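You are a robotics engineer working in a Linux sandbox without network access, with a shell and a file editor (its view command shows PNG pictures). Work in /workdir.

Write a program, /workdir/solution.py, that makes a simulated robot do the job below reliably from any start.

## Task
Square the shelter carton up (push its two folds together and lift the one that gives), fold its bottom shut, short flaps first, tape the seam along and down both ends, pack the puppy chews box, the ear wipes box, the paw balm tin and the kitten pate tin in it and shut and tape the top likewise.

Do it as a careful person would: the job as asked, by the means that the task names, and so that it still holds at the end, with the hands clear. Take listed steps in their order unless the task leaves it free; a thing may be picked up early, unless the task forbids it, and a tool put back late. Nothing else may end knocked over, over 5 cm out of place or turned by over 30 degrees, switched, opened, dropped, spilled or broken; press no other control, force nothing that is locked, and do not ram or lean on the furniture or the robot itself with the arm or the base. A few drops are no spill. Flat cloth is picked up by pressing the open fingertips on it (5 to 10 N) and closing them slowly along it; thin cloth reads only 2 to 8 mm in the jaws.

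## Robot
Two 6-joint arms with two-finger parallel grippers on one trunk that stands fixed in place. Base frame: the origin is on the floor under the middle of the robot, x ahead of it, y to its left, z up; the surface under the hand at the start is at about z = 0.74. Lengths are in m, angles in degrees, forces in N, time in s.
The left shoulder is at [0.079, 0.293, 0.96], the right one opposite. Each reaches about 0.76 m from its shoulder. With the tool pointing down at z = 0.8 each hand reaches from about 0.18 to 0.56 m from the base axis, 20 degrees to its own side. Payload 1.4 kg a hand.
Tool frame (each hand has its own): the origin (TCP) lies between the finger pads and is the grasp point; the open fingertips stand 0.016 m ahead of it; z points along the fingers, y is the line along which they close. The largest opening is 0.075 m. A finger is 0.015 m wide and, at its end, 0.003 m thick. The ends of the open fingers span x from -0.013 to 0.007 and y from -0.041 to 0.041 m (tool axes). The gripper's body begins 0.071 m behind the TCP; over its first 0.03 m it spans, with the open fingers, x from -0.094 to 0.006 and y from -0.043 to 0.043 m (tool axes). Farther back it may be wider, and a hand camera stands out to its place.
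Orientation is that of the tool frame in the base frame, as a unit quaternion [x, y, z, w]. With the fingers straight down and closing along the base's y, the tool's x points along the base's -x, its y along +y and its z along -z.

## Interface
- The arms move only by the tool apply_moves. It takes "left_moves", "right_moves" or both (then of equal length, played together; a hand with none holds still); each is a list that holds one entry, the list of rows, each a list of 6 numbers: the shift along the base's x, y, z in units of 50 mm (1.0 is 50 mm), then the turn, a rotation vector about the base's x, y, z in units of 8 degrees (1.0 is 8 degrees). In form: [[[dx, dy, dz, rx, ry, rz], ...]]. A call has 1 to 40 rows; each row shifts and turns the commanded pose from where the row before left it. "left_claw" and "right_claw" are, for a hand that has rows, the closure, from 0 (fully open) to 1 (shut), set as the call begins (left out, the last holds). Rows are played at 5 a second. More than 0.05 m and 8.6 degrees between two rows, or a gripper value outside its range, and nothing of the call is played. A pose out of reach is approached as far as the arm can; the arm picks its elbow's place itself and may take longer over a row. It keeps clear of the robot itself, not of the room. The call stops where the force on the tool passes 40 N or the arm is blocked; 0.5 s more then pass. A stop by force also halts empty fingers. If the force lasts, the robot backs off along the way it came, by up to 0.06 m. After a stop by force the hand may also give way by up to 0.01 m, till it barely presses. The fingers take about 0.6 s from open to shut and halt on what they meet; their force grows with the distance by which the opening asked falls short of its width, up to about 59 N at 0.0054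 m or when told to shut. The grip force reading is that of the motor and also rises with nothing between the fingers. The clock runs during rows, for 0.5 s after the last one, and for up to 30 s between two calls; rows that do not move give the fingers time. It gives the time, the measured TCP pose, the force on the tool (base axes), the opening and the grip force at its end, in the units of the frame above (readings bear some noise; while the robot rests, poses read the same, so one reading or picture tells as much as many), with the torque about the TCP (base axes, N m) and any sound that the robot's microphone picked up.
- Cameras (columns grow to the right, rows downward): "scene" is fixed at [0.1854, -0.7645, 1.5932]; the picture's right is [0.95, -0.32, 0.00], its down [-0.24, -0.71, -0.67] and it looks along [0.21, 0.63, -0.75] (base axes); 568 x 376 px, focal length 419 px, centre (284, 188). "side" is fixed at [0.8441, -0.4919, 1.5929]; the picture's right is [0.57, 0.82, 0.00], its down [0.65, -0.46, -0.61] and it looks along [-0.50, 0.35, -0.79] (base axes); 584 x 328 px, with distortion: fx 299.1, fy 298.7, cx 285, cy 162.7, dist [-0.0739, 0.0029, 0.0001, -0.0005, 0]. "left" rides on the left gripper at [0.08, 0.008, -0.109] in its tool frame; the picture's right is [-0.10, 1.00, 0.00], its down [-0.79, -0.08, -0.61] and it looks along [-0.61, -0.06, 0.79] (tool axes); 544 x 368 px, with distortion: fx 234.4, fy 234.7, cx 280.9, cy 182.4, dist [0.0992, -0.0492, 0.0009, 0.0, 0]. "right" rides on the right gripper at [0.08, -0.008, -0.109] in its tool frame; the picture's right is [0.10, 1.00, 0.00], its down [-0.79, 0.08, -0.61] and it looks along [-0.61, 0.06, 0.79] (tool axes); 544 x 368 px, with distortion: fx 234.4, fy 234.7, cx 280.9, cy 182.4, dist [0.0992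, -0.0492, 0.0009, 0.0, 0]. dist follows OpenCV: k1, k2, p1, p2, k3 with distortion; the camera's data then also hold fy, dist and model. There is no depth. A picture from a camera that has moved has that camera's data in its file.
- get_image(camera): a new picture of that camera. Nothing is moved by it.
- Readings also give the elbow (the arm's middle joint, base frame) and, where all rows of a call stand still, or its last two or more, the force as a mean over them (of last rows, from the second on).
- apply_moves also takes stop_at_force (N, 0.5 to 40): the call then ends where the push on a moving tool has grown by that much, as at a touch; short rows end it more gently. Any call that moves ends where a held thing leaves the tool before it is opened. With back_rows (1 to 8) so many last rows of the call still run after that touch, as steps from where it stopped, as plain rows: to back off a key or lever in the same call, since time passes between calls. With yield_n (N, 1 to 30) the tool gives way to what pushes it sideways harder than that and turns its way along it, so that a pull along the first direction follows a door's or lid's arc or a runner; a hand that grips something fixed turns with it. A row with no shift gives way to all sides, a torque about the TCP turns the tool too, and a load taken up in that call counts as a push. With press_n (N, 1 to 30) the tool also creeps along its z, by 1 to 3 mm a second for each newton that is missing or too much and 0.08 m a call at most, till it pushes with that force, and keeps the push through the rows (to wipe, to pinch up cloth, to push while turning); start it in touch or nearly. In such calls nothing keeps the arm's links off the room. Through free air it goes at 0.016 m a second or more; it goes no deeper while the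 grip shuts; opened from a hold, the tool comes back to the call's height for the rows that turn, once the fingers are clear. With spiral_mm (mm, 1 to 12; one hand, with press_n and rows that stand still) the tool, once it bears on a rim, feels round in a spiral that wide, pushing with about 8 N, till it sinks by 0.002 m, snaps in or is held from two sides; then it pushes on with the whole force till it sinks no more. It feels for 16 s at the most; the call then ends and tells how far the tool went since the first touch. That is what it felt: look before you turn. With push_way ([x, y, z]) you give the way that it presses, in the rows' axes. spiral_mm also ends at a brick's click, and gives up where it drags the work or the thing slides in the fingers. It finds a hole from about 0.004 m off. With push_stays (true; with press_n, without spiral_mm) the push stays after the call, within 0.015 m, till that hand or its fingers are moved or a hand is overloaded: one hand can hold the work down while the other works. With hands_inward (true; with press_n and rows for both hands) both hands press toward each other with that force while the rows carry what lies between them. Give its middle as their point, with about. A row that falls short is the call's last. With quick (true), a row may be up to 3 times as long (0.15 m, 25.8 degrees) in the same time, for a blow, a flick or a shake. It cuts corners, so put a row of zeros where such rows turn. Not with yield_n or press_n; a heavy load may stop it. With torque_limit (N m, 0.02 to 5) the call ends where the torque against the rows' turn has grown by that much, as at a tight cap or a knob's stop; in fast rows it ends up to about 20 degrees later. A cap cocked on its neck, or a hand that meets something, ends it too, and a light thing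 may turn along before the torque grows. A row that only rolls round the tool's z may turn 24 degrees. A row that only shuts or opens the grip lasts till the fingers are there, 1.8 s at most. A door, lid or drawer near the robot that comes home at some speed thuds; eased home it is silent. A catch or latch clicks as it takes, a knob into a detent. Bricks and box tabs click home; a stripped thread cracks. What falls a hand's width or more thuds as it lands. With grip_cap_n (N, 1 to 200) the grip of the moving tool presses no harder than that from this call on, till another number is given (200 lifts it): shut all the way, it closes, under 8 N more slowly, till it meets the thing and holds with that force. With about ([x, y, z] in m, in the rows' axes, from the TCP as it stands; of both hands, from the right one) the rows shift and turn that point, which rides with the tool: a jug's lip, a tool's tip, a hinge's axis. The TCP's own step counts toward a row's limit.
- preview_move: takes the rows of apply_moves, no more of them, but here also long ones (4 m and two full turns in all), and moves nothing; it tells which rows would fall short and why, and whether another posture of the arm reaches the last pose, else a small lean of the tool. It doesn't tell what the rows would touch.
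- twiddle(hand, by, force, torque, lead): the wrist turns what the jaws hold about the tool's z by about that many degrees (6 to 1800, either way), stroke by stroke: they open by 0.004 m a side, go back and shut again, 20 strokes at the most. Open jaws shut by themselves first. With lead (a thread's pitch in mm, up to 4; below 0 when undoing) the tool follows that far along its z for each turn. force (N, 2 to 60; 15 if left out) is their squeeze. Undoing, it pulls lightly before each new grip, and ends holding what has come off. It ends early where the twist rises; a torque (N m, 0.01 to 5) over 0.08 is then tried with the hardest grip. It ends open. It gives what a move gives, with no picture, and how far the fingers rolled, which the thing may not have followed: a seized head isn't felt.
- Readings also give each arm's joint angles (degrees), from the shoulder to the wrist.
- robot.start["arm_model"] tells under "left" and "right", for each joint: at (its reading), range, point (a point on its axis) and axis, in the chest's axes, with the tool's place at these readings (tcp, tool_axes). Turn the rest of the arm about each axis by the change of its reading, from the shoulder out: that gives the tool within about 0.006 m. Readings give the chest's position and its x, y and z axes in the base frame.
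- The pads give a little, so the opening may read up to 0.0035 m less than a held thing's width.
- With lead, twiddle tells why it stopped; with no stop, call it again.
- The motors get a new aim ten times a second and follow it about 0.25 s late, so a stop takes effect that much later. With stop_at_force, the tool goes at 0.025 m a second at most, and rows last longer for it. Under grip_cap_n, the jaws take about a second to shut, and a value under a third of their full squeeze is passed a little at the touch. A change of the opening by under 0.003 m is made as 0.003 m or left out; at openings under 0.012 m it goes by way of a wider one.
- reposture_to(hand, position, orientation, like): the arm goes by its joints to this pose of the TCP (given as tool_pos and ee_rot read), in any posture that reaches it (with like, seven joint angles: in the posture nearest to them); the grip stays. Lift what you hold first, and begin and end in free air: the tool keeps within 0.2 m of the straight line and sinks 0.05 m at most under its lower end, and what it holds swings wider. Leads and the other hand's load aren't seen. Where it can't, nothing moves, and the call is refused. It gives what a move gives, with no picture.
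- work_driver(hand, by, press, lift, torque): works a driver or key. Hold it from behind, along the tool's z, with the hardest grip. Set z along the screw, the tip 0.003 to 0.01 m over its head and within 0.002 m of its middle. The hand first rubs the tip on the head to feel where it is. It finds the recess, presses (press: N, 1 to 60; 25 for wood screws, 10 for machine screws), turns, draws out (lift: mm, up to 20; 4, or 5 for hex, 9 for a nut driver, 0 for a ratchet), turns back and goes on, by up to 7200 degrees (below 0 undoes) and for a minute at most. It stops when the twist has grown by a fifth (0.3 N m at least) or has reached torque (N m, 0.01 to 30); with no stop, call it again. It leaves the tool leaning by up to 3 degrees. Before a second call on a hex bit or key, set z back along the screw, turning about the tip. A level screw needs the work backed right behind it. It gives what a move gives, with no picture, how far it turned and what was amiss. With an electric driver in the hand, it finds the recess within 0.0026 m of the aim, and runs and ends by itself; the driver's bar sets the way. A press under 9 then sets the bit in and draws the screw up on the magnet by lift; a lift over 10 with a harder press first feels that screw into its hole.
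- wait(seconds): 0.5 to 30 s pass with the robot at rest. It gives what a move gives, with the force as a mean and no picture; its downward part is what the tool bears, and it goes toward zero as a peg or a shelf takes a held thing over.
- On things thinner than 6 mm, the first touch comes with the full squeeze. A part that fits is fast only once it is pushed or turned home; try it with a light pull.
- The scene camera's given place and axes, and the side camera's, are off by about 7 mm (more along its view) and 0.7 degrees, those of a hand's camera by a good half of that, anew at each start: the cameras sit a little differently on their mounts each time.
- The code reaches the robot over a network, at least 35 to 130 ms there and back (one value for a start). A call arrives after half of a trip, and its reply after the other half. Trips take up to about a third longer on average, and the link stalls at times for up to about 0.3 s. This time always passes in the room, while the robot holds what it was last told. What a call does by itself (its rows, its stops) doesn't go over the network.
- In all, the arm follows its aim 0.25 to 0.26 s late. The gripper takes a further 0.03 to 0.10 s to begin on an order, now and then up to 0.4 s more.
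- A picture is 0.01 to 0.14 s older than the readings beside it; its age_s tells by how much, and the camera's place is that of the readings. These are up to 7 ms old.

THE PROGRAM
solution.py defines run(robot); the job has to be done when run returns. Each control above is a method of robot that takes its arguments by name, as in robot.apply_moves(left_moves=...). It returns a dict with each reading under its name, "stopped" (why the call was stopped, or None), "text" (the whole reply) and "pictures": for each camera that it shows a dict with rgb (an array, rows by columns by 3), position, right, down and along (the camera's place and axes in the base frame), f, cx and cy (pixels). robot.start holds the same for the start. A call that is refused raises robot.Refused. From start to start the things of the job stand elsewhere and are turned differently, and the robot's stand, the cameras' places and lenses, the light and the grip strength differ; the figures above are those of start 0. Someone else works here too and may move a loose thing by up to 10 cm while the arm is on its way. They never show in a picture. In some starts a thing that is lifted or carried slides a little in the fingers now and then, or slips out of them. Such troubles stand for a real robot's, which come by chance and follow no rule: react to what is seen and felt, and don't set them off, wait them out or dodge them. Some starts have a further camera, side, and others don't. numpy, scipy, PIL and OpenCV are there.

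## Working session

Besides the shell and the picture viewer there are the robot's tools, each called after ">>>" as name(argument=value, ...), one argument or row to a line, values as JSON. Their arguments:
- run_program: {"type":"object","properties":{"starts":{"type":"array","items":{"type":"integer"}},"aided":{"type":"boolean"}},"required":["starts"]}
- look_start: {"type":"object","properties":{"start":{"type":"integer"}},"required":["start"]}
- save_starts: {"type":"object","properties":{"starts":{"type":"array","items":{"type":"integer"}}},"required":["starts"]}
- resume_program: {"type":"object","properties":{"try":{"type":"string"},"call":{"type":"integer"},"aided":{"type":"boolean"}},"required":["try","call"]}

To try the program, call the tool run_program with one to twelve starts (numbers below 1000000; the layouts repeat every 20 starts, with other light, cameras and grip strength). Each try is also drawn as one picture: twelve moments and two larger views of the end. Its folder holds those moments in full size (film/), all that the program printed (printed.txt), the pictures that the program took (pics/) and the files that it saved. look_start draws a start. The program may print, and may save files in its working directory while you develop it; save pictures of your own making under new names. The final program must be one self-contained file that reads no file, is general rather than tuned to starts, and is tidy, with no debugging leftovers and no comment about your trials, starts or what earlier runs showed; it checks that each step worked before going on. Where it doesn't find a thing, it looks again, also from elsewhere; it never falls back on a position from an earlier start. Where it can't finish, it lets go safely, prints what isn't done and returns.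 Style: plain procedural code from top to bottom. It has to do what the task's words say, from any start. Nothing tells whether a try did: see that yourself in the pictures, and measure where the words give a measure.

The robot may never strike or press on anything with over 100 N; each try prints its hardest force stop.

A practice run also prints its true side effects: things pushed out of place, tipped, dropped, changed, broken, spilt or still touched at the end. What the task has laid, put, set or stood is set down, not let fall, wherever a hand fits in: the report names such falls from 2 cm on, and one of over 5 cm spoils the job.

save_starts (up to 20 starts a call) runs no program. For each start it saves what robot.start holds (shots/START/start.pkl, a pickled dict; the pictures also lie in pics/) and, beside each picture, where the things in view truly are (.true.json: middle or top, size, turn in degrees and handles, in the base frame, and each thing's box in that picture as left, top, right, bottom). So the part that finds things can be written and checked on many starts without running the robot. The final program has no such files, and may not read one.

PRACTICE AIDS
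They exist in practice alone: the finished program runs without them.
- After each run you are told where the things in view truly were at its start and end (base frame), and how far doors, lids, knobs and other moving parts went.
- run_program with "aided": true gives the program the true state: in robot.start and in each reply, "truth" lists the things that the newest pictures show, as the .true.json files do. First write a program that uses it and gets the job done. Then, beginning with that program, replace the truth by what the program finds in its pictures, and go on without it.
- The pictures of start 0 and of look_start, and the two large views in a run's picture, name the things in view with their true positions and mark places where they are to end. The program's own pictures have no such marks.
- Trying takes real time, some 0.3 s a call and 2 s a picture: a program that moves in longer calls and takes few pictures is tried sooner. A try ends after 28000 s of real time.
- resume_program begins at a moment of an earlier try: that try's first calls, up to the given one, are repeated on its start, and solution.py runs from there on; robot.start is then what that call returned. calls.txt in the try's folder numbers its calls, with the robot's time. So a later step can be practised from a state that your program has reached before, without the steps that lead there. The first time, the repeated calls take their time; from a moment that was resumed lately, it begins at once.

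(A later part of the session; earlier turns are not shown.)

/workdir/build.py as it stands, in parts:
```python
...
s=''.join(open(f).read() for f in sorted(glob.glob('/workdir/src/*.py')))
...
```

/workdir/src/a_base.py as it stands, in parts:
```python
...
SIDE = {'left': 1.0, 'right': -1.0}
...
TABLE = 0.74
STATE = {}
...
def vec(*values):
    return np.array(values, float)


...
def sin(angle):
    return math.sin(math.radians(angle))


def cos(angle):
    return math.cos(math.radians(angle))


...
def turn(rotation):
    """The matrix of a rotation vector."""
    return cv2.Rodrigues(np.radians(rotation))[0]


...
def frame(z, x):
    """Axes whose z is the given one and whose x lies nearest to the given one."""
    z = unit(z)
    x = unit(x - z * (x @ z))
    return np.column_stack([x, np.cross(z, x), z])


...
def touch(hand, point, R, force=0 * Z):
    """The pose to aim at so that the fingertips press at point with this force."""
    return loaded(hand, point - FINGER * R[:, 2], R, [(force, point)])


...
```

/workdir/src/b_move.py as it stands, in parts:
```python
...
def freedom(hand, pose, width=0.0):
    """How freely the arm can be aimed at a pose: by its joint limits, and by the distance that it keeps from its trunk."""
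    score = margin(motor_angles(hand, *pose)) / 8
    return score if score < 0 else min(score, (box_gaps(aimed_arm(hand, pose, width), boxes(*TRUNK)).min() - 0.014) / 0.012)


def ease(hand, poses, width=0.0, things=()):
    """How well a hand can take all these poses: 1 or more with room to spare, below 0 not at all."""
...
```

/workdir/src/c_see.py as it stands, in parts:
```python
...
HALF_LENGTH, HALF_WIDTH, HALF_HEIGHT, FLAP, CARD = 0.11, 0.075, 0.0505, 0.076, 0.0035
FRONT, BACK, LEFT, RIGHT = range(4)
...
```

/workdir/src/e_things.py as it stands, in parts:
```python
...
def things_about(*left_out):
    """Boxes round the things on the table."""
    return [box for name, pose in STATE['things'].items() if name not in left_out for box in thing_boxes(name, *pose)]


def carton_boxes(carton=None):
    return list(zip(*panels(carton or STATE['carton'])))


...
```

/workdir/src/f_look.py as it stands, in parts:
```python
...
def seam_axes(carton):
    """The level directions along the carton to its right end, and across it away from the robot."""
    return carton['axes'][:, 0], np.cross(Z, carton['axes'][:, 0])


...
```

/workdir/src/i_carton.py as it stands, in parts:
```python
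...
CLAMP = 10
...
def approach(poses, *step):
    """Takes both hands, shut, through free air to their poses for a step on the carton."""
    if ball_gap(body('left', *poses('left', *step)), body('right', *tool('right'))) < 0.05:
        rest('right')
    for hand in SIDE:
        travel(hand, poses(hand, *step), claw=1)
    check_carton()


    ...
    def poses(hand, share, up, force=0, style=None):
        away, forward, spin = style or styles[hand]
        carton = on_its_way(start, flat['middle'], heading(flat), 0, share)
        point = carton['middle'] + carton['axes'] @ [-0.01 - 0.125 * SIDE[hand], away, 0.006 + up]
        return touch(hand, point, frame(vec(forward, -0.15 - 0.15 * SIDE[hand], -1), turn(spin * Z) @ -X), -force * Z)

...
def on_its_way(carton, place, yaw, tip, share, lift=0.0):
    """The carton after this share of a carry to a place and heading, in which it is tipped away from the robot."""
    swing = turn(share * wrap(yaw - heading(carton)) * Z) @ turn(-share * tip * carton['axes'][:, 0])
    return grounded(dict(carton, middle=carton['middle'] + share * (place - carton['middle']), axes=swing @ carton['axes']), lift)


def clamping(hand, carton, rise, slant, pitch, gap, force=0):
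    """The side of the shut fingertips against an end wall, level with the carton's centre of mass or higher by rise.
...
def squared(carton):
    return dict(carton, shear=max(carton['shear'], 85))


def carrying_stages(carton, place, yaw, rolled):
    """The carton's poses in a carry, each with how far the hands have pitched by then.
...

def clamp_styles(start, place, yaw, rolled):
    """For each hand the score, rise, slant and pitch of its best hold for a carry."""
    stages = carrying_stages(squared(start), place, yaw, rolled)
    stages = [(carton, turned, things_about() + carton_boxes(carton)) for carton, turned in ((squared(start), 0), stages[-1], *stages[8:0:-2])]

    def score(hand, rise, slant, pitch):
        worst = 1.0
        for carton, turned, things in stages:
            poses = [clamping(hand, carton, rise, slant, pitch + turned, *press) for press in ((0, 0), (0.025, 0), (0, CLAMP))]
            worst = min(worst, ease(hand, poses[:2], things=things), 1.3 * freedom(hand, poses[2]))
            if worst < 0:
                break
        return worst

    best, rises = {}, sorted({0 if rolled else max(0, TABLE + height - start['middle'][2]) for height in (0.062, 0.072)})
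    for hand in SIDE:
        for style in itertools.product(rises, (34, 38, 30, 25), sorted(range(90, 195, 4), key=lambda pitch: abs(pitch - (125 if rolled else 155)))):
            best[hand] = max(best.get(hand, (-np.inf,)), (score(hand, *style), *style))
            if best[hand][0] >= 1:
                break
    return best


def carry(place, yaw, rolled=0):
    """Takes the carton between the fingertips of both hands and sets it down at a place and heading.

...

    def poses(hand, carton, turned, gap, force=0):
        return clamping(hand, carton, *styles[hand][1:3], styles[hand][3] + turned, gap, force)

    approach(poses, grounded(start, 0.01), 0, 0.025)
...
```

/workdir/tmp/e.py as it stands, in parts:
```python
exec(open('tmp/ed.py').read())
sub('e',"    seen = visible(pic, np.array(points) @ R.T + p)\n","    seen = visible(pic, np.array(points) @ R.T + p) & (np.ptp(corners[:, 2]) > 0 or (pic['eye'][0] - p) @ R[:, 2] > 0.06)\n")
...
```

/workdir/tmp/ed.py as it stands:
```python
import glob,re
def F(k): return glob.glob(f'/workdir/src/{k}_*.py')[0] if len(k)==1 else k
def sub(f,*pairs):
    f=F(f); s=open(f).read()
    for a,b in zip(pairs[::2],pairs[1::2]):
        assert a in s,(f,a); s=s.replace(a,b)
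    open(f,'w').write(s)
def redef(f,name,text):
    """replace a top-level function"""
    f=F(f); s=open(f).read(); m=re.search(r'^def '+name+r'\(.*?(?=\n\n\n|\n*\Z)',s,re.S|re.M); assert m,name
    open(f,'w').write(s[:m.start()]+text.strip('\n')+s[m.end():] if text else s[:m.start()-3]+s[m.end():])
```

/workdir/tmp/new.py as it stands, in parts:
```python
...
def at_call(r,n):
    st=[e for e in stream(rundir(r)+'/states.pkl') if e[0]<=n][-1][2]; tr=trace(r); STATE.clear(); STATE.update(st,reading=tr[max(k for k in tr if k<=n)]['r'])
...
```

View /workdir/tmp/m.png

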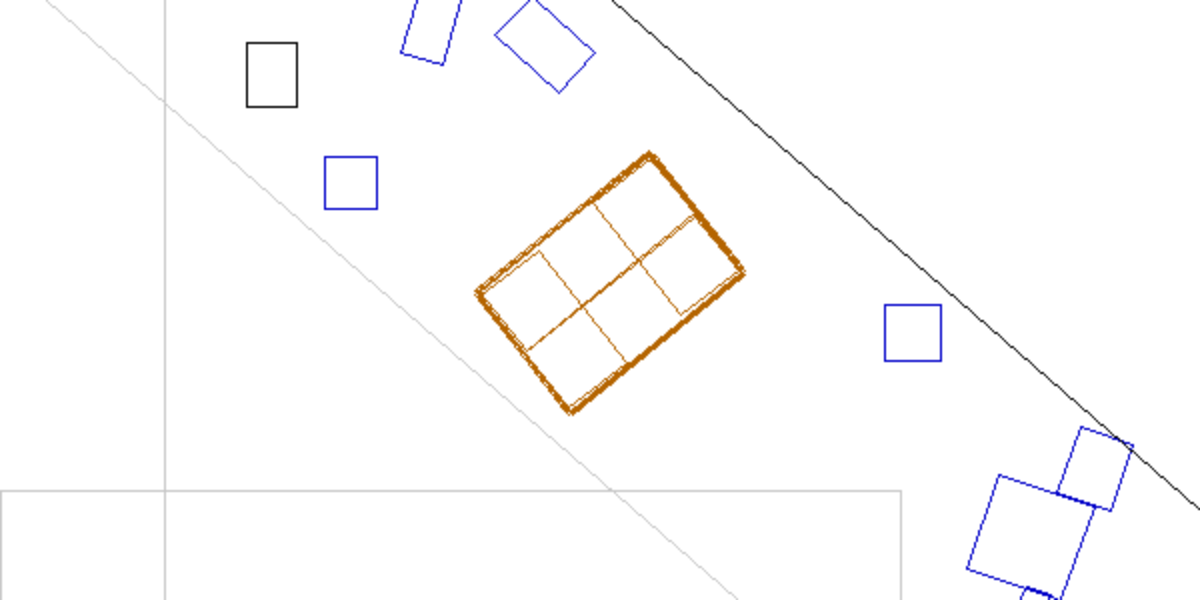

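```bash
cd /workdir && cat src/d_survey.py
```

```text
# ---------------------------------------------------------------- first look and calibration

def best_place(evidence, parts, yaws, rim):
    """The middle and axes at which the parts' footprint covers most of the evidence and its rim least."""
    size = int((np.linalg.norm(np.vstack(parts)[:, :2], axis=1).max() + rim) / CELL) + 2
    best = (-np.inf,)
    for yaw in yaws:
        footprint = np.zeros((2 * size + 1,) * 2, np.float32)
        for corners in parts:
            cells = (corners @ turn(yaw * Z).T)[:, 1::-1] / CELL + size
            cv2.fillConvexPoly(footprint, cv2.convexHull(cells.round().astype(np.int32)), 1)
        kernel = (2 * footprint - cv2.dilate(footprint, disc(rim))) / footprint.sum()
        score = cv2.filter2D(evidence.astype(np.float32), -1, kernel, borderType=cv2.BORDER_CONSTANT)
        cell = np.unravel_index(score.argmax(), score.shape)
        if score[cell] > best[0]:
            best = (score[cell], vec(*GRID[cell], TABLE), turn(yaw * Z))
    return best[1:]


def find_flat_carton(pics):
    card, seen = top_view(pics, 0.008, 'card')
    blank = block(vec(HALF_LENGTH + HALF_WIDTH, HALF_HEIGHT + FLAP, 0))
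    middle, axes = best_place((card - 0.3) * (seen > 0), [blank], range(-150, -29, 3), 0.025)
    return dict(middle=middle + (CARD + HALF_WIDTH * sin(2)) * Z, axes=axes, shear=2.0, bottom=np.zeros(4), top=np.zeros(4))


def furniture(edge, axes):
    """Boxes for the table and for the boards that lean at the back of its work strip."""
    leaning = turn(-17 * Y) @ axes
    return [(edge + 0.5 * axes[0] - 0.04 * Z, axes, (0.5, 1.5, 0.04)), (edge + 0.368 * axes[0] + 0.1 * leaning[0], leaning, (0.1, 1.5, 0.32))]


def find_table(pics, near):
    """Finds the table's front edge before a point."""
    table, card, seen = top_view(pics, 0.0, 'table', 'card')
    distance = np.linalg.norm(GRID - near[:2], axis=2)
    used = (seen > 0) & (distance < 0.75) & (GRID[..., 1] > near[1] - 0.25)
    on_table = np.clip(table + card * (distance < 0.2), 0, 1)[used] - 0.4
    candidates = []
    for yaw in range(-55, 56):
        strip = ((GRID[used] - near[:2]) @ [cos(yaw), sin(yaw)] + 0.3) / CELL
        profile = np.bincount(np.clip(strip, 0, 60).astype(int), on_table, 61)[1:60]
        contrast = np.convolve(profile, np.r_[np.ones(10), -np.ones(10)], 'valid')
        candidates.append((contrast.max(), yaw, (contrast.argmax() + 11) * CELL - 0.3))
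    _, yaw, offset = max(candidates)
    axes = turn(yaw * Z).T
    edge = vec(near[0], near[1], TABLE) + offset * axes[0]
    STATE.update(edge=edge, inward=axes[0], room=furniture(edge, axes))


def survey_poses(hand, target, count):
    """Poses from which the hand's camera sees target, with postures as unlike each other as can be."""
    dice = np.random.default_rng(1)
    other, shape = body(OTHER[hand], *tool(OTHER[hand])), boxes(*obstacles())
    postures = []
    for _ in range(4000):
        way = unit(dice.normal(size=3))
        if way[2] > 0.55:
            pose = viewing(target + way * dice.uniform(0.26, 0.4), target, dice.normal(size=3))
            q = motor_angles(hand, *pose)
            if margin(q) > 12 and abs(q[0] - 25) < 50:
                balls = arm_balls(hand, *pose, 0.0)
                if min(box_gaps(balls, shape).min(), ball_gap(balls, other)) > 0.045 and balls[:, 2].min() > TABLE + 0.12:
                    postures.append(q)
    if len(postures) < count:
        raise Failed(f'the {hand} hand finds no room to look around')
    postures = np.array(postures)
    chosen = [postures[0]]
    while len(chosen) < count:
        unlike = np.min([np.linalg.norm((postures - q) / postures.std(0), axis=1) for q in chosen], 0)
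        chosen.append(postures[unlike.argmax()])
    return [true_pose(hand, q) for q in sorted(chosen, key=lambda q: q[5])]


def features(pic):
    """Lines of sight, in the camera's axes, and descriptions of the landmarks that a picture shows."""
    keys, descriptions = cv2.SIFT_create(contrastThreshold=0.02).detectAndCompute(cv2.cvtColor(pic['rgb'], cv2.COLOR_RGB2GRAY), None)
    sight = rays(pic, np.array([key.pt for key in keys]) - 0.25)
    clear = ~robot_before(pic, sight, np.full(len(sight), 2.0))
    return sight[clear] @ pic['eye'][1], np.sqrt(descriptions[clear] / descriptions[clear].sum(1, keepdims=True))


def shared_landmarks(pics):
    """Landmarks that two pictures show: the numbers of both pictures and both lines of sight."""
    found, rows = [features(pic) for pic in pics], []
    for i, j in itertools.combinations(range(len(pics)), 2):
        unlike = np.sqrt(np.maximum(2 - 2 * found[i][1] @ found[j][1].T, 0))
        best, second = np.argsort(unlike, 1)[:, :2].T
        own = np.arange(len(best))
        sure = own[(unlike[own, best] < 0.75 * unlike[own, second]) & (unlike.argmin(0)[best] == own)]
        rows += [(i, j, *found[i][0][k], *found[j][0][best[k]]) for k in sure[::1 + len(sure) // 60]]
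    return np.array(rows)


def landmark_misfit(eyes, landmarks):
    """By how many pixels the two lines of sight to each landmark miss each other."""
    places, axes = (np.array(part) for part in zip(*eyes))
    i, j = landmarks[:, :2].astype(int).T
    first, second = np.einsum('nab,nb->na', axes[i], landmarks[:, 2:5]), np.einsum('nab,nb->na', axes[j], landmarks[:, 5:])
    normal_i, normal_j = np.cross(places[j] - places[i], first), np.cross(places[j] - places[i], second)
    return 234 * (normal_i * second).sum(1) / np.sqrt((normal_i ** 2 + normal_j ** 2).sum(1) + 1e-8)


def calibrate(pics):
    """Fits the arms' joint offsets and the cameras' mounts to the landmarks and the flat carton in the pictures."""
    arm_spread = np.r_[[0.5] * 3, [3.0] * 3, [0.003] * 3, 0.003, 0.005, 0.008, [0.4] * 3]
    eye_spreads = [np.repeat((0.0006, 0.1) if pic['name'] in SIDE else (0.008, 0.7), 3) for pic in pics]
    spread = np.concatenate([arm_spread, arm_spread, (0.03, 0.03, 5), *eye_spreads])
    homes = {hand: joints_for(hand, *read_pose(hand, STATE['robot'].start)) for hand in SIDE}
    sags = {hand: droop(hand, q) for hand, q in homes.items()}
    rides = {}
    for k, pic in enumerate(pics):
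        if pic['name'] in SIDE:
            q = pic['joints'][pic['name']]
            p, R = chain(pic['name'], q)[:2]
            rides[k] = (q + droop(pic['name'], q), R.T @ (pic['told'][0] - p), R.T @ pic['told'][1])

    def arms_of(x):
        """The readings are nearly right at the start pose, so the shift takes back what the offsets do there."""
        return {hand: dict(offsets=part[:6], mount=part[9:],
                           shift=part[6:9] + chain(hand, homes[hand])[0] - chain(hand, homes[hand] + sags[hand] + part[:6])[0])
                for hand, part in zip(SIDE, (x[:15], x[15:30]))}

    def seen_with(x):
        arms, out = arms_of(x), []
        for k, pic in enumerate(pics):
            eye = pic['told']
            if k in rides:
                arm, (q, place, axes) = arms[pic['name']], rides[k]
                p, R = chain(pic['name'], q + arm['offsets'])[:2]
                eye = nudged(p + arm['shift'] + R @ place, R @ axes, arm['mount'])
            out.append(dict(pic, eye=nudged(*eye, x[33 + 6 * k:39 + 6 * k])))
        return out

    def misfit(x):
        views, shape = seen_with(x), panels(shifted(carton, x[30:33]))
        rims = [outline_misfit(pic, shape, match) / 2 for pic, match in zip(views, matches)]
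        return np.concatenate([landmark_misfit([pic['eye'] for pic in views], landmarks), *rims]) / blur

    landmarks, carton, matches, x = shared_landmarks(pics), STATE['carton'], [], np.zeros(len(spread))
    for blur in (12, 6, 3, 1.5):
        x = solve(misfit, x, spread, 2, trust=0.1)
    carton = find_flat_carton(seen_with(x))
    for blur, reach in ((2, 14), (1.5, 10), (1, 7), (0.7, 5), (0.5, 4)):
        matches = [match_outline(pic, panels(shifted(carton, x[30:33])), reach) for pic in seen_with(x)]
        x = solve(misfit, x, spread, 2, trust=0.3)
    STATE['arms'], STATE['carton'] = arms_of(x), shifted(carton, x[30:33])
    STATE['mounts'].update({pic['name']: x[33 + 6 * k:39 + 6 * k] for k, pic in enumerate(pics)})
    STATE['mounts'].update({hand: arm['mount'] for hand, arm in STATE['arms'].items()})
    return np.mean(np.abs(misfit(x)) < 2)
```

```bash
cd /workdir && cat > tmp/e1.py <<'E'
exec(open('tmp/ed.py').read())
sub('i','"""For each hand the score, rise, slant and pitch of its best hold for a carry."""','"""For each hand its best hold for a carry: the score, the gap from which it closes in, and its rise, slant and pitch."""',
'''    def score(hand, rise, slant, pitch):
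        worst = 1.0''','''    def score(hand, gap, rise, slant, pitch):
        worst = gap / 0.025''',
'((0, 0), (0.025, 0), (0, CLAMP))]','((0, 0), (gap, 0), (0, CLAMP))]',
'''    for hand in SIDE:
        for style in itertools.product(rises, (34, 38, 30, 25), sorted(range(90, 195, 4), key=lambda pitch: abs(pitch - (125 if rolled else 155)))):''',
'''    pitches = sorted(range(90, 195, 4), key=lambda pitch: abs(pitch - (125 if rolled else 155)))
    for hand in SIDE:
        for style in itertools.product((0.025,) if rolled else (0.025, 0.011), rises, (34, 38, 30, 25), pitches):''',
'if best[hand][0] >= 1:','if best[hand][0] >= style[0] / 0.025:',
'''    def poses(hand, carton, turned, gap, force=0):
        return clamping(hand, carton, *styles[hand][1:3], styles[hand][3] + turned, gap, force)''',
'''    def poses(hand, carton, turned, gap, force=0):
        _, room, rise, slant, pitch = styles[hand]
        return clamping(hand, carton, rise, slant, pitch + turned, min(gap, room), force)''')
E
python3 tmp/e1.py && cat > tmp/t1.py <<'E'
exec(open('tmp/lab.py').read())
at_call('075_41',234)
c0=STATE['carton']
for dx,dy in ((0,0),(0.012,0),(0,-0.015)):
  for yaw in (35,39,43,47):
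    c=on_its_way(c0,c0['middle']+vec(dx,dy,0),yaw,0,1); STATE['carton']=c
    t=time.time(); s=clamp_styles(c,STATE['bench'],yaw*.6,0); print(dx,dy,yaw,{h:np.round(v,3) for h,v in s.items()},f'{time.time()-t:.1f}')
E
python3 tmp/t1.py
```

```text
0 0 35 {'left': array([  1.   ,   0.025,   0.   ,  34.   , 162.   ]), 'right': array([  0.842,   0.025,   0.   ,  25.   , 130.   ])} 0.7
0 0 39 {'left': array([  1.   ,   0.025,   0.   ,  34.   , 162.   ]), 'right': array([  0.44 ,   0.011,   0.   ,  25.   , 154.   ])} 0.5
0 0 43 {'left': array([  1.   ,   0.025,   0.   ,  34.   , 162.   ]), 'right': array([  0.44 ,   0.011,   0.   ,  25.   , 154.   ])} 0.5
0 0 47 {'left': array([  1.   ,   0.025,   0.   ,  34.   , 166.   ]), 'right': array([  0.44 ,   0.011,   0.   ,  25.   , 158.   ])} 0.5
0.012 0 35 {'left': array([  1.   ,   0.025,   0.   ,  34.   , 162.   ]), 'right': array([  0.609,   0.025,   0.   ,  25.   , 102.   ])} 0.5
0.012 0 39 {'left': array([  1.   ,   0.025,   0.   ,  34.   , 162.   ]), 'right': array([  0.44 ,   0.011,   0.   ,  25.   , 142.   ])} 0.6
0.012 0 43 {'left': array([  1.   ,   0.025,   0.   ,  34.   , 162.   ]), 'right': array([-0.001,  0.025,  0.   , 25.   , 98.   ])} 0.5
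0.012 0 47 {'left': array([  1.   ,   0.025,   0.   ,  34.   , 166.   ]), 'right': array([ -0.028,   0.025,   0.   ,  25.   , 134.   ])} 0.5
0 -0.015 35 {'left': array([  1.   ,   0.025,   0.   ,  34.   , 162.   ]), 'right': array([  0.44 ,   0.011,   0.   ,  25.   , 154.   ])} 0.6
0 -0.015 39 {'left': array([  1.   ,   0.025,   0.   ,  34.   , 162.   ]), 'right': array([  0.132,   0.011,   0.   ,  25.   , 138.   ])} 0.7
0 -0.015 43 {'left': array([  1.   ,   0.025,   0.   ,  34.   , 162.   ]), 'right': array([ -0.03 ,   0.025,   0.   ,  34.   , 102.   ])} 0.5
0 -0.015 47 {'left': array([  1.   ,   0.025,   0.   ,  34.   , 166.   ]), 'right': array([ -0.   ,   0.025,   0.   ,  25.   , 142.   ])} 0.5
```

```bash
cd /workdir && cat > tmp/e1.py <<'E'
exec(open('tmp/ed.py').read())
redef('i','clamping','''
def clamping(hand, carton, style, turned, gap, force=0):
    """The side of the shut fingertips against an end wall, level with the carton's centre of mass or higher by rise.

    On a sheared carton the two hands press a little off that line, which squares it."""
    (room, slew), rise, slant, pitch = style
    along, across = seam_axes(carton)
    inward, pitch = SIDE[hand] * along, pitch + turned
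    R = frame((sin(pitch) * across + cos(pitch) * Z) * cos(slant) + inward * sin(slant), cos(pitch) * across - sin(pitch) * Z)
    flaps = cos(carton['top'][FRONT]) - cos(carton['bottom'][FRONT])
    point = carton['middle'] + carton['axes'] @ [0, 0.011 * flaps, 0.0004 * SIDE[hand] * (carton['shear'] - 90)]
    point = point + rise * Z - inward * (HALF_LENGTH + CARD + min(gap, room) + 0.003 * cos(slant))
    return touch(hand, point, turn(slew * Z) @ R, force * (inward + 0.05 * Z))
''')
redef('i','clamp_styles','''
def clamp_styles(start, place, yaw, rolled):
    """For each hand the score and style of its best hold for a carry; where room is short it closes in from nearer, and askew."""
    stages = carrying_stages(squared(start), place, yaw, rolled)
    stages = [(carton, turned, things_about() + carton_boxes(carton)) for carton, turned in ((squared(start), 0), stages[-1], *stages[8:0:-2])]
    merits = {(0.025, 0): 1.0} | ({} if rolled else {(0.011, 0): 0.45, (0.011, -15): 0.3})

    def score(hand, style):
        worst = merits[style[0]]
        for carton, turned, things in stages:
            poses = [clamping(hand, carton, style, turned, *press) for press in ((0, 0), (0.025, 0), (0, CLAMP))]
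            worst = min(worst, ease(hand, poses[:2], things=things), 1.3 * freedom(hand, poses[2]))
            if worst < 0:
                break
        return worst

    best, rises = {}, sorted({0 if rolled else max(0, TABLE + height - start['middle'][2]) for height in (0.062, 0.072)})
    pitches = sorted(range(90, 195, 4), key=lambda pitch: abs(pitch - (125 if rolled else 155)))
    for hand in SIDE:
        for style in itertools.product(merits, rises, (34, 38, 30, 25), pitches):
            best[hand] = max(best.get(hand, (-np.inf,)), (score(hand, style), style))
            if best[hand][0] >= merits[style[0]]:
                break
    return best
''')
sub('i','''    def poses(hand, carton, turned, gap, force=0):
        _, room, rise, slant, pitch = styles[hand]
        return clamping(hand, carton, rise, slant, pitch + turned, min(gap, room), force)''','''    def poses(hand, carton, *step):
        return clamping(hand, carton, styles[hand][1], *step)''')
E
python3 tmp/e1.py && cat > tmp/t1.py <<'E'
exec(open('tmp/lab.py').read())
at_call('075_41',234)
c0=STATE['carton']
for dx,dy in ((0,0),(0.012,0),(0,-0.015),(0.012,-0.015)):
  o=[]
  for yaw in (35,39,43,47):
    c=on_its_way(c0,c0['middle']+vec(dx,dy,0),yaw,0,1); STATE['carton']=c
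    t=time.time(); s=clamp_styles(c,STATE['bench'],yaw*.6,0); o.append((round(float(s['right'][0]),2),s['right'][1]))
  print(dx,dy,o)
E
python3 tmp/t1.py; grep -n "clamping" src/*.py tmp/mock.py | cut -c1-150; python3 build.py 20 from=075_41 step=10
```

```text
0 0 [(0.84, ((0.025, 0), 0, 25, 130)), (0.45, ((0.011, 0), 0, 25, 154)), (0.45, ((0.011, 0), 0, 25, 154)), (0.45, ((0.011, 0), 0, 25, 158))]
0.012 0 [(0.61, ((0.025, 0), 0, 25, 102)), (0.45, ((0.011, 0), 0, 25, 142)), (0.3, ((0.011, -15), 0, 25, 162)), (0.28, ((0.011, -15), 0, 25, 158))]
0 -0.015 [(0.45, ((0.011, 0), 0, 25, 150)), (0.3, ((0.011, -15), 0, 34, 130)), (0.28, ((0.011, -15), 0, 25, 158)), (0.28, ((0.011, -15), 0, 25, 158))]
0.012 -0.015 [(0.45, ((0.011, 0), 0, 25, 126)), (0.27, ((0.011, -15), 0, 25, 158)), (0.05, ((0.011, -15), 0, 25, 154)), (-0.06, ((0.011, -15), 0, 34, 98))]
src/i_carton.py:170:def clamping(hand, carton, style, turned, gap, force=0):
src/i_carton.py:211:            poses = [clamping(hand, carton, style, turned, *press) for press in ((0, 0), (0.025, 0), (0, CLAMP))]
src/i_carton.py:238:        return clamping(hand, carton, styles[hand][1], *step)
resume 075_start41 call 234
```

```bash
cd /workdir && cat tmp/all.sh; (sh tmp/all.sh "21 26 37 23 25 27 29 31 33 35" "28 41 22 24 30 32 34 36 38 39" > tmp/mock1.txt 2>&1 &) ; ls runs | tail -3
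```

```text
export OMP_NUM_THREADS=1 OPENBLAS_NUM_THREADS=1; cd /workdir; python3 tmp/mock.py ${1:-0 1 2 3 4 5 6 7 8 9} > tmp/o0 2>&1 & python3 tmp/mock.py ${2:-10 11 12 13 14 15 16 17 18 19} > tmp/o1 2>&1; wait; cat tmp/o0 tmp/o1
075_start35
075_start37
075_start41
```

>>> resume_program(
  try="075_start41",
  call=234,
  aided=true,
)

```text
start 41: the program ran to its end; ended at 969 s after 212 calls; force stops 6, the hardest at 68 N; side effects: none; picture: runs/076_start41/film.png
truly, at the start (base frame, m): shelter carton middle [0.35, -0.124, 0.742], turned -125.0 degrees; puppy chews box middle [0.606, -0.095, 0.757], turned 137.0 degrees; shelter carton inside top [0.313, -0.099, 0.818], turned -125.0 degrees; ear wipes box middle [0.547, 0.02, 0.753], turned -105.0 degrees; paw balm tin middle [0.468, 0.097, 0.755], turned 69.0 degrees; kitten pate tin middle [0.505, -0.274, 0.757], turned 88.0 degrees; shelter carton back wall middle [0.264, -0.247, 0.751], turned to 178.0 degrees (shut 90.0, open 0.0); shelter carton back top flap middle [0.337, -0.298, 0.751], turned to 0.0 degrees (shut 90.0, open 0.0); shelter carton back bottom flap middle [0.191, -0.196, 0.751], turned to 0.0 degrees (shut 90.0, open 0.0); shelter carton front top flap middle [0.423, -0.175, 0.742], turned to 0.0 degrees (shut 90.0, open 0.0); shelter carton left wall middle [0.37, -0.095, 0.748], turned to 2.0 degrees (shut 90.0, open 0.0); shelter carton left top flap middle [0.44, -0.144, 0.748], turned to 0.0 degrees (shut 90.0, open 0.0); shelter carton front bottom flap middle [0.277, -0.073, 0.742], turned to 0.0 degrees (shut 90.0, open 0.0); shelter carton left bottom flap middle [0.3, -0.047, 0.748], turned to 0.0 degrees (shut 90.0, open 0.0); red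 tape gun middle [0.135, -0.513, 0.769], turned -19.0 degrees; wiring chart middle [0.607, -0.393, 0.873], turned 50.0 degrees
truly, at the end (base frame, m): shelter carton middle [0.459, -0.14, 0.792], turned -107.0 degrees; puppy chews box middle [0.433, -0.103, 0.764], turned 167.0 degrees; shelter carton inside top [0.385, -0.118, 0.748], turned -107.0 degrees; ear wipes box middle [0.413, -0.203, 0.76], turned -16.0 degrees; paw balm tin middle [0.367, -0.08, 0.762], turned 123.0 degrees; kitten pate tin middle [0.347, -0.168, 0.764], turned 76.0 degrees; shelter carton right top flap middle [0.353, -0.224, 0.877], turned to 1.4 degrees (shut 90.0, open 0.0); shelter carton left top flap middle [0.417, -0.012, 0.877], turned to 1.4 degrees (shut 90.0, open 0.0); shelter carton back top flap middle [0.315, -0.097, 0.881], turned to 5.6 degrees (shut 90.0, open 0.0); shelter carton right wall middle [0.352, -0.225, 0.792], turned to 89.5 degrees (shut 90.0, open 0.0); shelter carton left wall middle [0.417, -0.011, 0.792], turned to 89.5 degrees (shut 90.0, open 0.0); shelter carton front top flap middle [0.461, -0.141, 0.881], turned to -4.3 degrees (shut 90.0, open 0.0); shelter carton right bottom flap middle [0.363, -0.189, 0.746], turned to 89.8 degrees (shut 90.0, open 0.0); shelter carton back wall middle [0.311, -0.096, 0.792], turned to 90.5 degrees (shut 90.0, open 0.0); shelter carton left bottom flap middle [0.407, -0.048, 0.746], turned to 89.8 degrees (shut 90.0, open 0.0); shelter carton back bottom flap middle [0.348, -0.107, 0.742], turned to 90.1 degrees (shut 90.0, open 0.0)
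truly, parts that move: shelter carton back wall turns from 90 (shut) to 0 (open) degrees: 178 at the start, 45 to 178 on the way, 90.5 at the end; shelter carton back top flap turns from 90 (shut) to 0 (open) degrees: 0 at the start, -0.8 to 5.7 on the way, 5.6 at the end; shelter carton back bottom flap turns from 90 (shut) to 0 (open) degrees: 0 at the start, 0 to 90.4 on the way, 90.1 at the end; shelter carton front top flap turns from 90 (shut) to 0 (open) degrees: 0 at the start, -19.4 to 2.4 on the way, -4.3 at the end; shelter carton left wall turns from 90 (shut) to 0 (open) degrees: 2 at the start, 2 to 135 on the way, 89.5 at the end; shelter carton left top flap turns from 90 (shut) to 0 (open) degrees: 0 at the start, -1 to 2.4 on the way, 1.4 at the end; shelter carton front bottom flap turns from 90 (shut) to 0 (open) degrees: 0 at the start, 0 to 90.4 on the way, 90.2 at the end; shelter carton left bottom flap turns from 90 (shut) to 0 (open) degrees: 0 at the start, 0 to 155.7 on the way, 89.8 at the end
```

```bash
cd /workdir && cat runs/076_start41/sum.txt; tail -45 runs/076_start41/log.txt | cut -c1-200; cat tmp/mock1.txt
```

```text
[10@234]   *236 travel carton moved 21,17,-4 y-0
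   237 DISPLACED 0.73
   *238 travel carton moved -11,-41,4 y-4
[11@284][12@306]   324 SLIPPED puppy chews box
   *344 pack carton moved 1,12,0 y-2
   *345 pack carton moved 3,6,0 y0
[13@347]   359 DISPLACED 0.53
[14@378][15@393][16@406]   !410 push_short_flaps stopped: stopped in row 15 (right hand): the force on the tool passed 
   !411 push_short_flaps stopped: stopped in row 4 (right hand): the force on the tool passed i
   !424 push_short_flaps stopped: stopped in row 14 (right hand): the force on the tool passed 
   !425 push_short_flaps stopped: stopped in row 4 (right hand): the force on the tool passed i
   !438 push_short_flaps stopped: stopped in row 15 (right hand): the force on the tool passed 
   !439 push_short_flaps stopped: stopped in row 4 (right hand): the force on the tool passed i
FAIL @446 Failed('the short flaps do not stay folded') fold_short_flaps:1786<attempt:2044
   401 pick pate right 160,-6,0 True
402 travel |r 370,-156,953 F0,0,-1
403 pack |r 352,-149,813 F-1,-1,-1
404 pack |r 346,-174,781 F3,-3,24 | C 385,-124,792 y-18 p90 r-0 s90 b90,90,90,90 t-4,6,-1,-12
405 release |r 345,-174,781 F5,-2,24 w64
406 pack |r 373,-156,954 F1,1,0 | C 385,-124,792 y-18 p90 r-0 s90 b90,90,90,90 t-4,6,-1,0
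## 16 fold the short top flaps @406 t908
407 travel |l 426,19,895 F0,1,0 w0
408 travel |r 337,-268,892 F0,-1,0 w19
410 push_short_flaps |l 412,-9,868 F-1,3,2 |r 347,-237,862 F-2,-3,1 | C 386,-123,792 y-17 p90 r-0 s90 b90,90,90,90 t-4,6,2,2
##    !410 push_short_flaps stopped: stopped in row 15 (right hand): the force on the tool passed 
411 push_short_flaps |l 419,-1,857 F1,2,-2 |r 351,-241,849 F-1,0,-1 | C 387,-118,792 y-17 p90 r-0 s90 b90,90,90,90 t-4,6,2,2
##    !411 push_short_flaps stopped: stopped in row 4 (right hand): the force on the tool passed i
412 travel |r 315,-286,938 F0,0,-1 | C 385,-122,792 y-17 p90 r-0 s90 b90,90,90,90 t-4,6,2,1
413 travel |r 325,-288,939 F-2,0,0
415 travel |l 329,-4,977 F-1,0,0 | C 385,-123,792 y-17 p90 r-0 s90 b90,90,90,90 t-4,6,1,1
416 travel |l 334,-5,982 F-2,1,-1
## look 0.78 err -1,1,0 y-0 s1 f2,-1,-2,-1 TRUE C 385,-123,792 y-17 p90 r-0 s90 b90,90,90,90 t-4,6,1,1
419 travel |l 427,19,898 F0,-1,1 w0
420 travel |l 429,20,896 F-2,1,-1
421 travel |r 339,-265,895 F1,-1,-1 w0
422 travel |r 340,-265,895 F-2,0,-1
424 push_short_flaps |l 411,-8,870 F0,3,1 |r 341,-235,866 F-1,-1,0 | C 385,-121,792 y-17 p90 r0 s90 b90,90,90,90 t-4,6,2,2
##    !424 push_short_flaps stopped: stopped in row 14 (right hand): the force on the tool passed 
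425 push_short_flaps |l 415,-3,859 F-1,4,2 |r 340,-240,855 F-3,-3,4 | C 385,-120,792 y-17 p90 r0 s90 b90,90,90,90 t-4,6,2,2
##    !425 push_short_flaps stopped: stopped in row 4 (right hand): the force on the tool passed i
426 travel |r 316,-287,937 F-1,0,0 | C 385,-121,792 y-17 p90 r-0 s90 b90,90,90,90 t-4,6,2,1
427 travel |r 330,-288,939 F0,-1,-1
429 travel |l 348,17,972 F2,-1,0 | C 385,-121,792 y-17 p90 r-0 s90 b90,90,90,90 t-4,6,1,1
430 travel |l 358,11,976 F0,-1,0
## look 0.75 err -2,0,0 y-0 s1 f2,0,-1,0 TRUE C 385,-121,792 y-17 p90 r-0 s90 b90,90,90,90 t-4,6,1,1
433 travel |l 427,20,896 F-2,0,0 w0
434 travel |l 427,21,896 F0,0,0
435 travel |r 339,-261,895 F1,0,0 w0
436 travel |r 339,-262,895 F0,0,0
438 push_short_flaps |l 411,-6,870 F0,4,1 |r 341,-232,867 F-1,0,-1 | C 385,-119,792 y-17 p90 r0 s90 b90,90,90,90 t-4,6,2,2
##    !438 push_short_flaps stopped: stopped in row 15 (right hand): the force on the tool passed 
439 push_short_flaps |l 413,0,861 F0,2,0 |r 338,-237,853 F-3,-5,5 | C 385,-118,792 y-17 p90 r-0 s90 b90,90,90,90 t-4,6,2,2
##    !439 push_short_flaps stopped: stopped in row 4 (right hand): the force on the tool passed i
440 travel |r 319,-289,937 F-1,0,0 | C 385,-118,792 y-17 p90 r0 s90 b90,90,90,90 t-4,6,2,1
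441 travel |r 329,-286,938 F0,0,0
443 travel |l 356,13,973 F0,0,-1 | C 385,-118,792 y-17 p90 r0 s90 b90,90,90,90 t-4,6,1,1
444 travel |l 358,10,976 F-1,1,-1
## look 0.75 err -2,0,0 y-0 s0 f2,0,-2,-1 TRUE C 385,-118,792 y-17 p90 r0 s90 b90,90,90,90 t-4,6,1,1
## FAIL @446 Failed('the short flaps do not stay folded') fold_short_flaps:1786<attempt:2044
21 x38 B-0.2 B-0.6 B0.1 [tape the carto 0.5] S-15,-40,31 w p [tip the carton 0.4] T-16:0.7 C31+-2:0.6 [tip the carton 0.3] T7+4:0.7 T0 c w C31+-2:0.7
26 x35 B0.8 S15,-40,31 c p T-8 C31+2 C-3 T0+2 T0 c w b C31+2
37 x41 S0,-15,38 T0 C38+0 T7+2 T0 c w b p C38+0
23 x41 S0,-15,38 w T0 C38+0 T7 T0 c b C38+0
25 x41 S0,-15,38 c T0 C38+0 T7 T0 w b p C38+0
27 x49 S0,-15,41 c p T0 C41+0 [look 0.5] T0+4 T0 c! p c w b p C41+0
29 x44 S0,-15,39 T0 C39+0 T0+4 T0 c w p C39+0
31 x41 S0,-15,38 c p T0 C38+0 [tip the carton 0.6] T7+2:0.8 T0 c w b p C38+0
33 x41 S0,-15,38 T0 C38+0 T7 T0 w p C38+0
35 x41 S0,-15,38 b p T0 C38+0 T7 T0 c w C38+0
28 x36 S0,-15,32 b p T0 C32+0 C-3 T0+2 T0 D c C32+0
41 x38 B0.6 B0.8 B-1.0 B-1.2 B-0.8 B0.2 B0.8 S-15,-15,35 w b p T-16 C35+-2 [tip the carton 0.3] T7+4:0.7 T0 c w b C35+-2 B0.8
22 x38 S0,-15,36 c T0 C36+0 T7 T0 c p C36+0
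24 x41 S0,-15,38 c p T0 C38+0 T7 T0 w p C38+0
30 x41 S0,-15,38 c p T0 C38+0 T7 T0 w b p C38+0
32 x44 S0,-15,40 c T0 C40+0 T0+4 T0 w b p C40+0
34 x41 S0,-15,38 T0 C38+0 T7+2 T0 c w p C38+0
36 x41 S0,-15,38 T0 C38+0 T7+2:0.8 T0 c w b p C38+0
38 x41 S0,-15,38 b T0 C38+0 T7+2 T0 c C38+0
39 x39 S0,-15,37 c p T0 C37+0 T7 T0 w C37+0
```

```bash
cd /workdir && grep -v "^##    roller" runs/076_start41/log.txt | head -125 | cut -c1-175
```

```text
## 10 lay the carton on its side @234 t525
235 travel |l 279,-50,868 F0,1,0 w0 | C 368,-160,866 y39 p-90 r0 s90 b90,90,91,91 t1,0,0,0
##    *236 travel carton moved 21,17,-4 y-0
236 travel |r 437,-225,907 F-1,-6,38 w0 | C 388,-143,863 y39 p-90 r-0 s90 b90,90,91,91 t-19,0,0,0
##    237 DISPLACED 0.73
##    *238 travel carton moved -11,-41,4 y-4
238 travel |r 285,-264,1051 F0,0,1 | C 377,-184,866 y35 p-90 r-0 s90 b90,90,91,91 t-4,4,0,0
240 travel |l 258,-57,1040 F0,0,0
## look 0.73 err -5,-1,0 y1 s-0 f-7,-4,-2,-1 TRUE C 377,-184,866 y35 p-90 r-0 s90 b90,90,91,91 t-4,4,0,0
243 travel |l 286,-71,870 F0,-1,1 w0
244 travel |r 448,-287,866 F0,0,0 w0
246 carry |l 305,-95,861 F-7,9,-1 |r 438,-278,856 F7,-8,-2 | C 376,-185,867 y35 p-90 r0 s90 b90,90,91,91 t-4,4,0,0
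247 carry |l 305,-96,864 F-6,8,-1 |r 440,-278,860 F6,-8,-2 | C 377,-185,870 y36 p-90 r1 s90 b90,90,91,91 t-4,4,0,0
248 carry |l 313,-84,865 F-5,7,0 |r 433,-277,860 F7,-8,-1 | C 378,-179,870 y31 p-90 r0 s90 b90,90,91,91 t-4,4,0,0
249 carry |l 322,-73,865 F-4,8,0 |r 424,-276,861 F6,-9,-2 | C 379,-172,871 y25 p-90 r0 s90 b90,90,91,91 t-4,4,0,0
250 carry |l 331,-63,865 F-4,9,0 |r 416,-274,861 F4,-9,-2 | C 380,-167,871 y21 p-91 r0 s90 b90,90,91,91 t-4,4,0,0
251 carry |l 342,-56,866 F-3,11,0 |r 407,-273,860 F4,-10,-1 | C 381,-163,871 y15 p-91 r-0 s90 b90,90,91,91 t-4,4,0,0
252 carry |l 353,-47,866 F-4,10,-1 |r 398,-270,860 F4,-10,-2 | C 383,-158,871 y10 p-92 r-1 s90 b90,90,91,91 t-4,4,0,0
253 carry |l 362,-39,867 F0,7,0 |r 388,-266,859 F1,-10,0 | C 382,-152,871 y5 p-93 r-1 s90 b90,90,91,91 t-4,4,0,0
254 carry |l 372,-34,867 F-1,10,-1 |r 380,-261,860 F1,-9,0 | C 383,-147,871 y-0 p-92 r-1 s90 b90,90,90,90 t-4,4,0,0
255 carry |l 382,-28,866 F-1,10,-1 |r 371,-255,861 F1,-9,1 | C 384,-141,871 y-5 p-93 r-1 s90 b90,90,90,90 t-4,4,0,0
256 carry |l 383,-28,861 F0,9,0 |r 370,-254,856 F0,-10,2 | C 383,-141,868 y-5 p-90 r-1 s90 b90,90,90,90 t-4,4,0,0
257 carry |l 383,0,856 F0,-1,0 |r 371,-269,854 F0,0,0 | C 383,-140,866 y-5 p-90 r0 s90 b90,90,90,90 t-4,4,0,0
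258 travel |r 311,-260,1050 F-2,0,-1 | C 383,-140,866 y-5 p-90 r0 s90 b90,90,90,90 t-4,5,0,0
260 travel |l 351,22,1027 F0,0,-1
## look 0.64 err -6,-1,0 y2 s-2 f1,5,-1,1 TRUE C 383,-140,866 y-5 p-90 r0 s90 b90,90,90,90 t-4,5,0,0
263 travel |l 382,1,867 F1,-1,0 w0
264 travel |r 372,-283,865 F1,1,0 w0
266 carry |l 380,-29,861 F1,9,-1 |r 371,-255,854 F0,-9,0 | C 383,-142,867 y-4 p-90 r-0 s90 b90,90,90,90 t-4,5,0,0
267 carry |l 379,-29,881 F0,8,-1 |r 371,-256,874 F1,-8,-2 | C 382,-142,886 y-4 p-90 r-0 s90 b90,90,90,90 t-4,5,0,0
268 carry |l 387,-29,891 F-1,9,-2 |r 370,-255,885 F-1,-9,-2 | C 386,-142,896 y-6 p-98 r0 s90 b90,90,90,90 t-4,5,0,0
269 carry |l 393,-29,901 F-1,10,0 |r 371,-255,894 F-1,-9,-1 | C 391,-142,905 y-7 p-107 r0 s90 b90,90,90,90 t-4,5,0,0
270 carry |l 399,-29,905 F0,9,-1 |r 370,-254,898 F-1,-8,-1 | C 395,-142,908 y-9 p-115 r0 s90 b90,90,90,90 t-4,5,0,0
271 carry |l 406,-30,907 F0,9,-1 |r 371,-254,899 F-2,-8,-1 | C 400,-142,909 y-10 p-123 r0 s90 b90,90,90,90 t-4,5,0,0
272 carry |l 407,-28,905 F0,8,0 |r 364,-250,898 F-2,-8,-1 | C 397,-140,906 y-11 p-132 r0 s90 b90,90,90,90 t-4,5,0,0
273 carry |l 404,-25,901 F1,9,-1 |r 356,-247,895 F-2,-8,-1 | C 392,-137,901 y-13 p-140 r1 s90 b90,90,90,90 t-4,5,0,0
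274 carry |l 400,-22,895 F-1,9,-1 |r 345,-242,888 F-2,-9,-1 | C 385,-134,893 y-14 p-149 r1 s90 b90,90,90,90 t-4,5,0,0
275 carry |l 396,-19,885 F0,9,0 |r 334,-238,877 F-4,-8,-1 | C 378,-131,881 y-15 p-157 r0 s90 b90,90,90,90 t-4,5,0,0
276 carry |l 396,-19,863 F5,6,0 |r 334,-238,856 F-2,-7,-1 | C 378,-131,859 y-15 p-157 r1 s90 b90,90,90,90 t-4,5,0,0
277 carry |l 414,-25,845 F-2,10,0 |r 351,-242,839 F-3,-7,-1 | C 396,-135,840 y-15 p-166 r0 s90 b90,90,90,90 t-4,5,0,0
278 carry |l 433,-31,823 F0,9,0 |r 370,-247,818 F-3,-9,4 | C 415,-140,818 y-15 p-180 r0 s90 b90,90,90,90 t-4,5,0,0
279 carry |l 441,-1,818 F-1,0,0 |r 363,-274,815 F0,0,1 | C 414,-140,818 y-15 p180 r0 s90 b90,90,90,90 t-4,5,0,0
280 travel |r 351,-304,962 F0,0,0 | C 414,-140,818 y-15 p180 r0 s90 b90,90,90,90 t-4,6,0,0
282 travel |l 385,-9,1004 F3,-1,0
## look 0.76 err -2,0,0 y0 s-0 f1,5,-1,2 TRUE C 414,-140,818 y-15 p180 r0 s90 b90,90,90,90 t-4,6,0,0
## 11 stand the carton upright @284 t659
285 travel |l 438,-1,830 F1,0,-1 w0
286 travel |r 366,-276,827 F1,-1,1 w0
288 carry |l 430,-31,825 F2,10,0 |r 372,-248,817 F-2,-8,-1 | C 415,-141,820 y-15 p-180 r-1 s90 b90,90,90,90 t-4,6,0,0
289 carry |l 430,-30,844 F2,9,-2 |r 372,-248,837 F-3,-8,-1 | C 415,-141,839 y-15 p-180 r-1 s90 b90,90,90,90 t-4,6,0,0
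290 carry |l 426,-30,852 F3,8,-1 |r 367,-248,844 F-3,-7,-2 | C 410,-141,845 y-15 p172 r-0 s90 b90,90,90,90 t-4,6,0,0
291 carry |l 424,-31,860 F3,8,-1 |r 363,-249,851 F-2,-9,-1 | C 406,-141,852 y-15 p164 r-1 s90 b90,90,90,90 t-4,6,0,0
292 carry |l 419,-31,863 F0,9,0 |r 358,-248,856 F-3,-7,-1 | C 401,-141,855 y-15 p156 r-1 s90 b90,90,90,90 t-4,6,0,0
293 carry |l 418,-31,866 F1,8,0 |r 354,-248,859 F-3,-7,-1 | C 397,-141,856 y-16 p148 r-1 s90 b90,90,90,90 t-4,6,0,0
294 carry |l 411,-30,866 F0,8,-1 |r 347,-247,859 F-4,-8,-2 | C 389,-140,854 y-16 p139 r-1 s90 b90,90,90,90 t-4,6,0,0
295 carry |l 401,-28,863 F1,8,0 |r 335,-244,858 F-4,-7,-1 | C 377,-138,852 y-16 p131 r-0 s90 b90,90,90,90 t-4,6,0,0
296 carry |l 390,-26,859 F0,8,-1 |r 324,-242,855 F-4,-8,-2 | C 365,-134,848 y-16 p123 r-0 s90 b90,90,90,90 t-4,6,0,0
297 carry |l 378,-24,853 F4,7,0 |r 312,-240,850 F-3,-9,0 | C 351,-132,841 y-16 p114 r-0 s90 b90,90,90,90 t-4,6,0,0
298 carry |l 378,-24,832 F3,7,0 |r 312,-240,828 F-3,-9,1 | C 352,-132,820 y-16 p114 r-1 s90 b90,90,90,90 t-4,6,0,0
299 carry |l 392,-28,820 F0,9,0 |r 328,-244,816 F-3,-7,0 | C 365,-135,808 y-15 p101 r-1 s90 b90,90,90,90 t-4,6,0,0
300 carry |l 408,-33,805 F0,10,0 |r 341,-248,804 F-4,-9,2 | C 378,-138,794 y-16 p90 r-1 s90 b90,90,90,90 t-4,6,0,0
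301 carry |l 416,-5,802 F2,0,0 |r 337,-276,800 F0,0,0 | C 378,-139,792 y-16 p90 r-0 s90 b90,90,90,90 t-4,6,0,0
302 travel |l 351,-8,978 F1,-1,0
304 travel |r 314,-304,935 F1,1,-1
## look 0.74 err -2,0,0 y-0 s0 f1,-1,-2,-1 TRUE C 378,-139,792 y-16 p90 r-0 s90 b90,90,90,90 t-4,6,0,0
## 12 pack the puppy chews box @306 t694
307 travel |l 250,564,1051 F0,0,0
308 travel |r 567,-127,917 F-2,0,1 w75
## spot chews 0.90 err 0,-1 a0
310 travel |r 606,-97,817 F2,0,0 w75 | C 378,-139,792 y-16 p90 r0 s90 b90,90,90,90 t-4,6,0,0
## spot chews 0.69 err -1,0 a1
312 pick |r 606,-97,762 F-1,0,1 | C 378,-139,793 y-16 p90 r0 s90 b90,90,90,90 t-4,6,0,0
313 pick |r 606,-96,762 F0,1,3 w54
314 pick |r 604,-98,803 F-3,-1,-1
   314 pick chews right 137,-30,0 True
315 travel |r 560,-83,804 F3,1,-1 | C 378,-139,792 y-16 p90 r0 s90 b90,90,90,90 t-4,6,0,0
316 shift_good |r 559,-84,763 F0,-1,-1 | C 378,-139,792 y-16 p90 r-0 s90 b90,90,90,90 t-4,6,0,0
317 release |r 560,-82,763 F-1,-1,0 w65
318 shift_good |r 559,-82,819 F2,1,0 | C 378,-139,792 y-16 p90 r0 s90 b90,90,90,90 t-4,6,0,0
320 travel |r 560,-81,817 F2,0,0 w73
## spot chews 0.80 err -2,0 a0
322 pick |r 561,-82,761 F-2,0,1
323 pick |r 561,-83,760 F-1,-1,0 w54
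324 pick |r 560,-83,805 F2,0,0
##    324 SLIPPED puppy chews box
325 release |r 561,-83,806 F-2,0,0 w63
326 recover_load |l 250,563,1052 F1,1,-1 |r 563,-85,829 F-4,-1,0
327 travel |r 336,-260,979 F1,1,1 | C 378,-139,792 y-16 p90 r-0 s90 b90,90,90,90 t-4,6,0,0
329 travel |l 351,21,950 F0,1,0
## look 0.61 err -2,1,0 y-0 s1 f0,-3,-1,-1 TRUE C 378,-139,792 y-16 p90 r-0 s90 b90,90,90,90 t-4,6,0,0
332 travel |l 251,566,1050 F0,0,-1 | C 378,-139,792 y-16 p90 r0 s90 b90,90,90,90 t-4,6,0,0
333 travel |r 534,-130,879 F0,0,0 w75 | C 378,-139,792 y-16 p90 r-0 s90 b90,90,90,90 t-4,6,0,0
## spot wipes 0.93 err 0,-3 a-1
## spot chews 0.90 err 1,-2 a-0
335 travel |r 535,-129,875 F-2,-1,0 w75
## spot wipes 0.91 err 0,-1 a-0
## spot chews 0.90 err 0,-1 a-0
338 travel |r 560,-87,815 F3,1,-1 w75 | C 378,-139,792 y-16 p90 r0 s90 b90,90,90,90 t-4,6,0,0
## spot chews 0.81 err -1,1 a-0
340 pick |r 559,-86,762 F-2,-1,0 | C 378,-139,792 y-16 p90 r-0 s90 b90,90,90,90 t-4,6,0,0
341 pick |r 559,-87,760 F-1,0,0 w54
342 pick |r 558,-86,802 F0,0,-2 | C 378,-139,792 y-16 p90 r0 s90 b90,90,90,90 t-4,6,0,0
   342 pick chews right 167,-24,0 True
343 travel |r 389,-94,953 F0,0,-1 | C 378,-139,792 y-16 p90 r-0 s90 b90,90,90,90 t-4,6,0,0
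##    *344 pack carton moved 1,12,0 y-2
344 pack |r 422,-103,810 F0,0,0 | C 379,-128,792 y-17 p90 r0 s90 b90,90,90,90 t-4,6,-1,0
##    *345 pack carton moved 3,6,0 y0
345 pack |r 426,-104,776 F-3,-1,11 | C 383,-122,792 y-17 p90 r-0 s90 b90,90,90,90 t-4,6,-1,0
346 release |r 426,-104,773 F0,0,0 w63 | C 382,-122,792 y-17 p90 r0 s90 b90,90,90,90 t-4,6,-1,0
347 pack |r 391,-92,953 F-1,-1,-1
## 13 pack the ear wipes box @347 t776
348 travel |r 592,-41,865 F-1,-1,0 w75 | C 382,-122,793 y-17 p90 r0 s90 b90,90,90,90 t-4,6,-1,0
## spot wipes 0.92 err 1,-2 a-1
350 travel |r 624,0,803 F-2,-1,0 w63
## spot wipes 0.84 err 0,-1 a1
352 pick |r 626,14,754 F-1,0,2
353 pick |r 628,14,753 F1,0,3 w48
354 pick |r 622,2,793 F2,1,-1
   354 pick wipes right 74,-42,-15 True
355 travel |r 560,-146,796 F1,0,0 | C 382,-122,792 y-17 p90 r-0 s90 b90,90,90,90 t-4,6,-1,0
356 shift_good |r 560,-145,752 F-1,0,1
357 release |r 561,-144,753 F-1,0,1 w58
358 shift_good |r 570,-155,808 F2,0,0
##    359 DISPLACED 0.53
360 travel |r 338,-260,978 F1,0,0 | C 382,-122,792 y-17 p90 r0 s90 b90,90,90,90 t-4,6,-1,0
```

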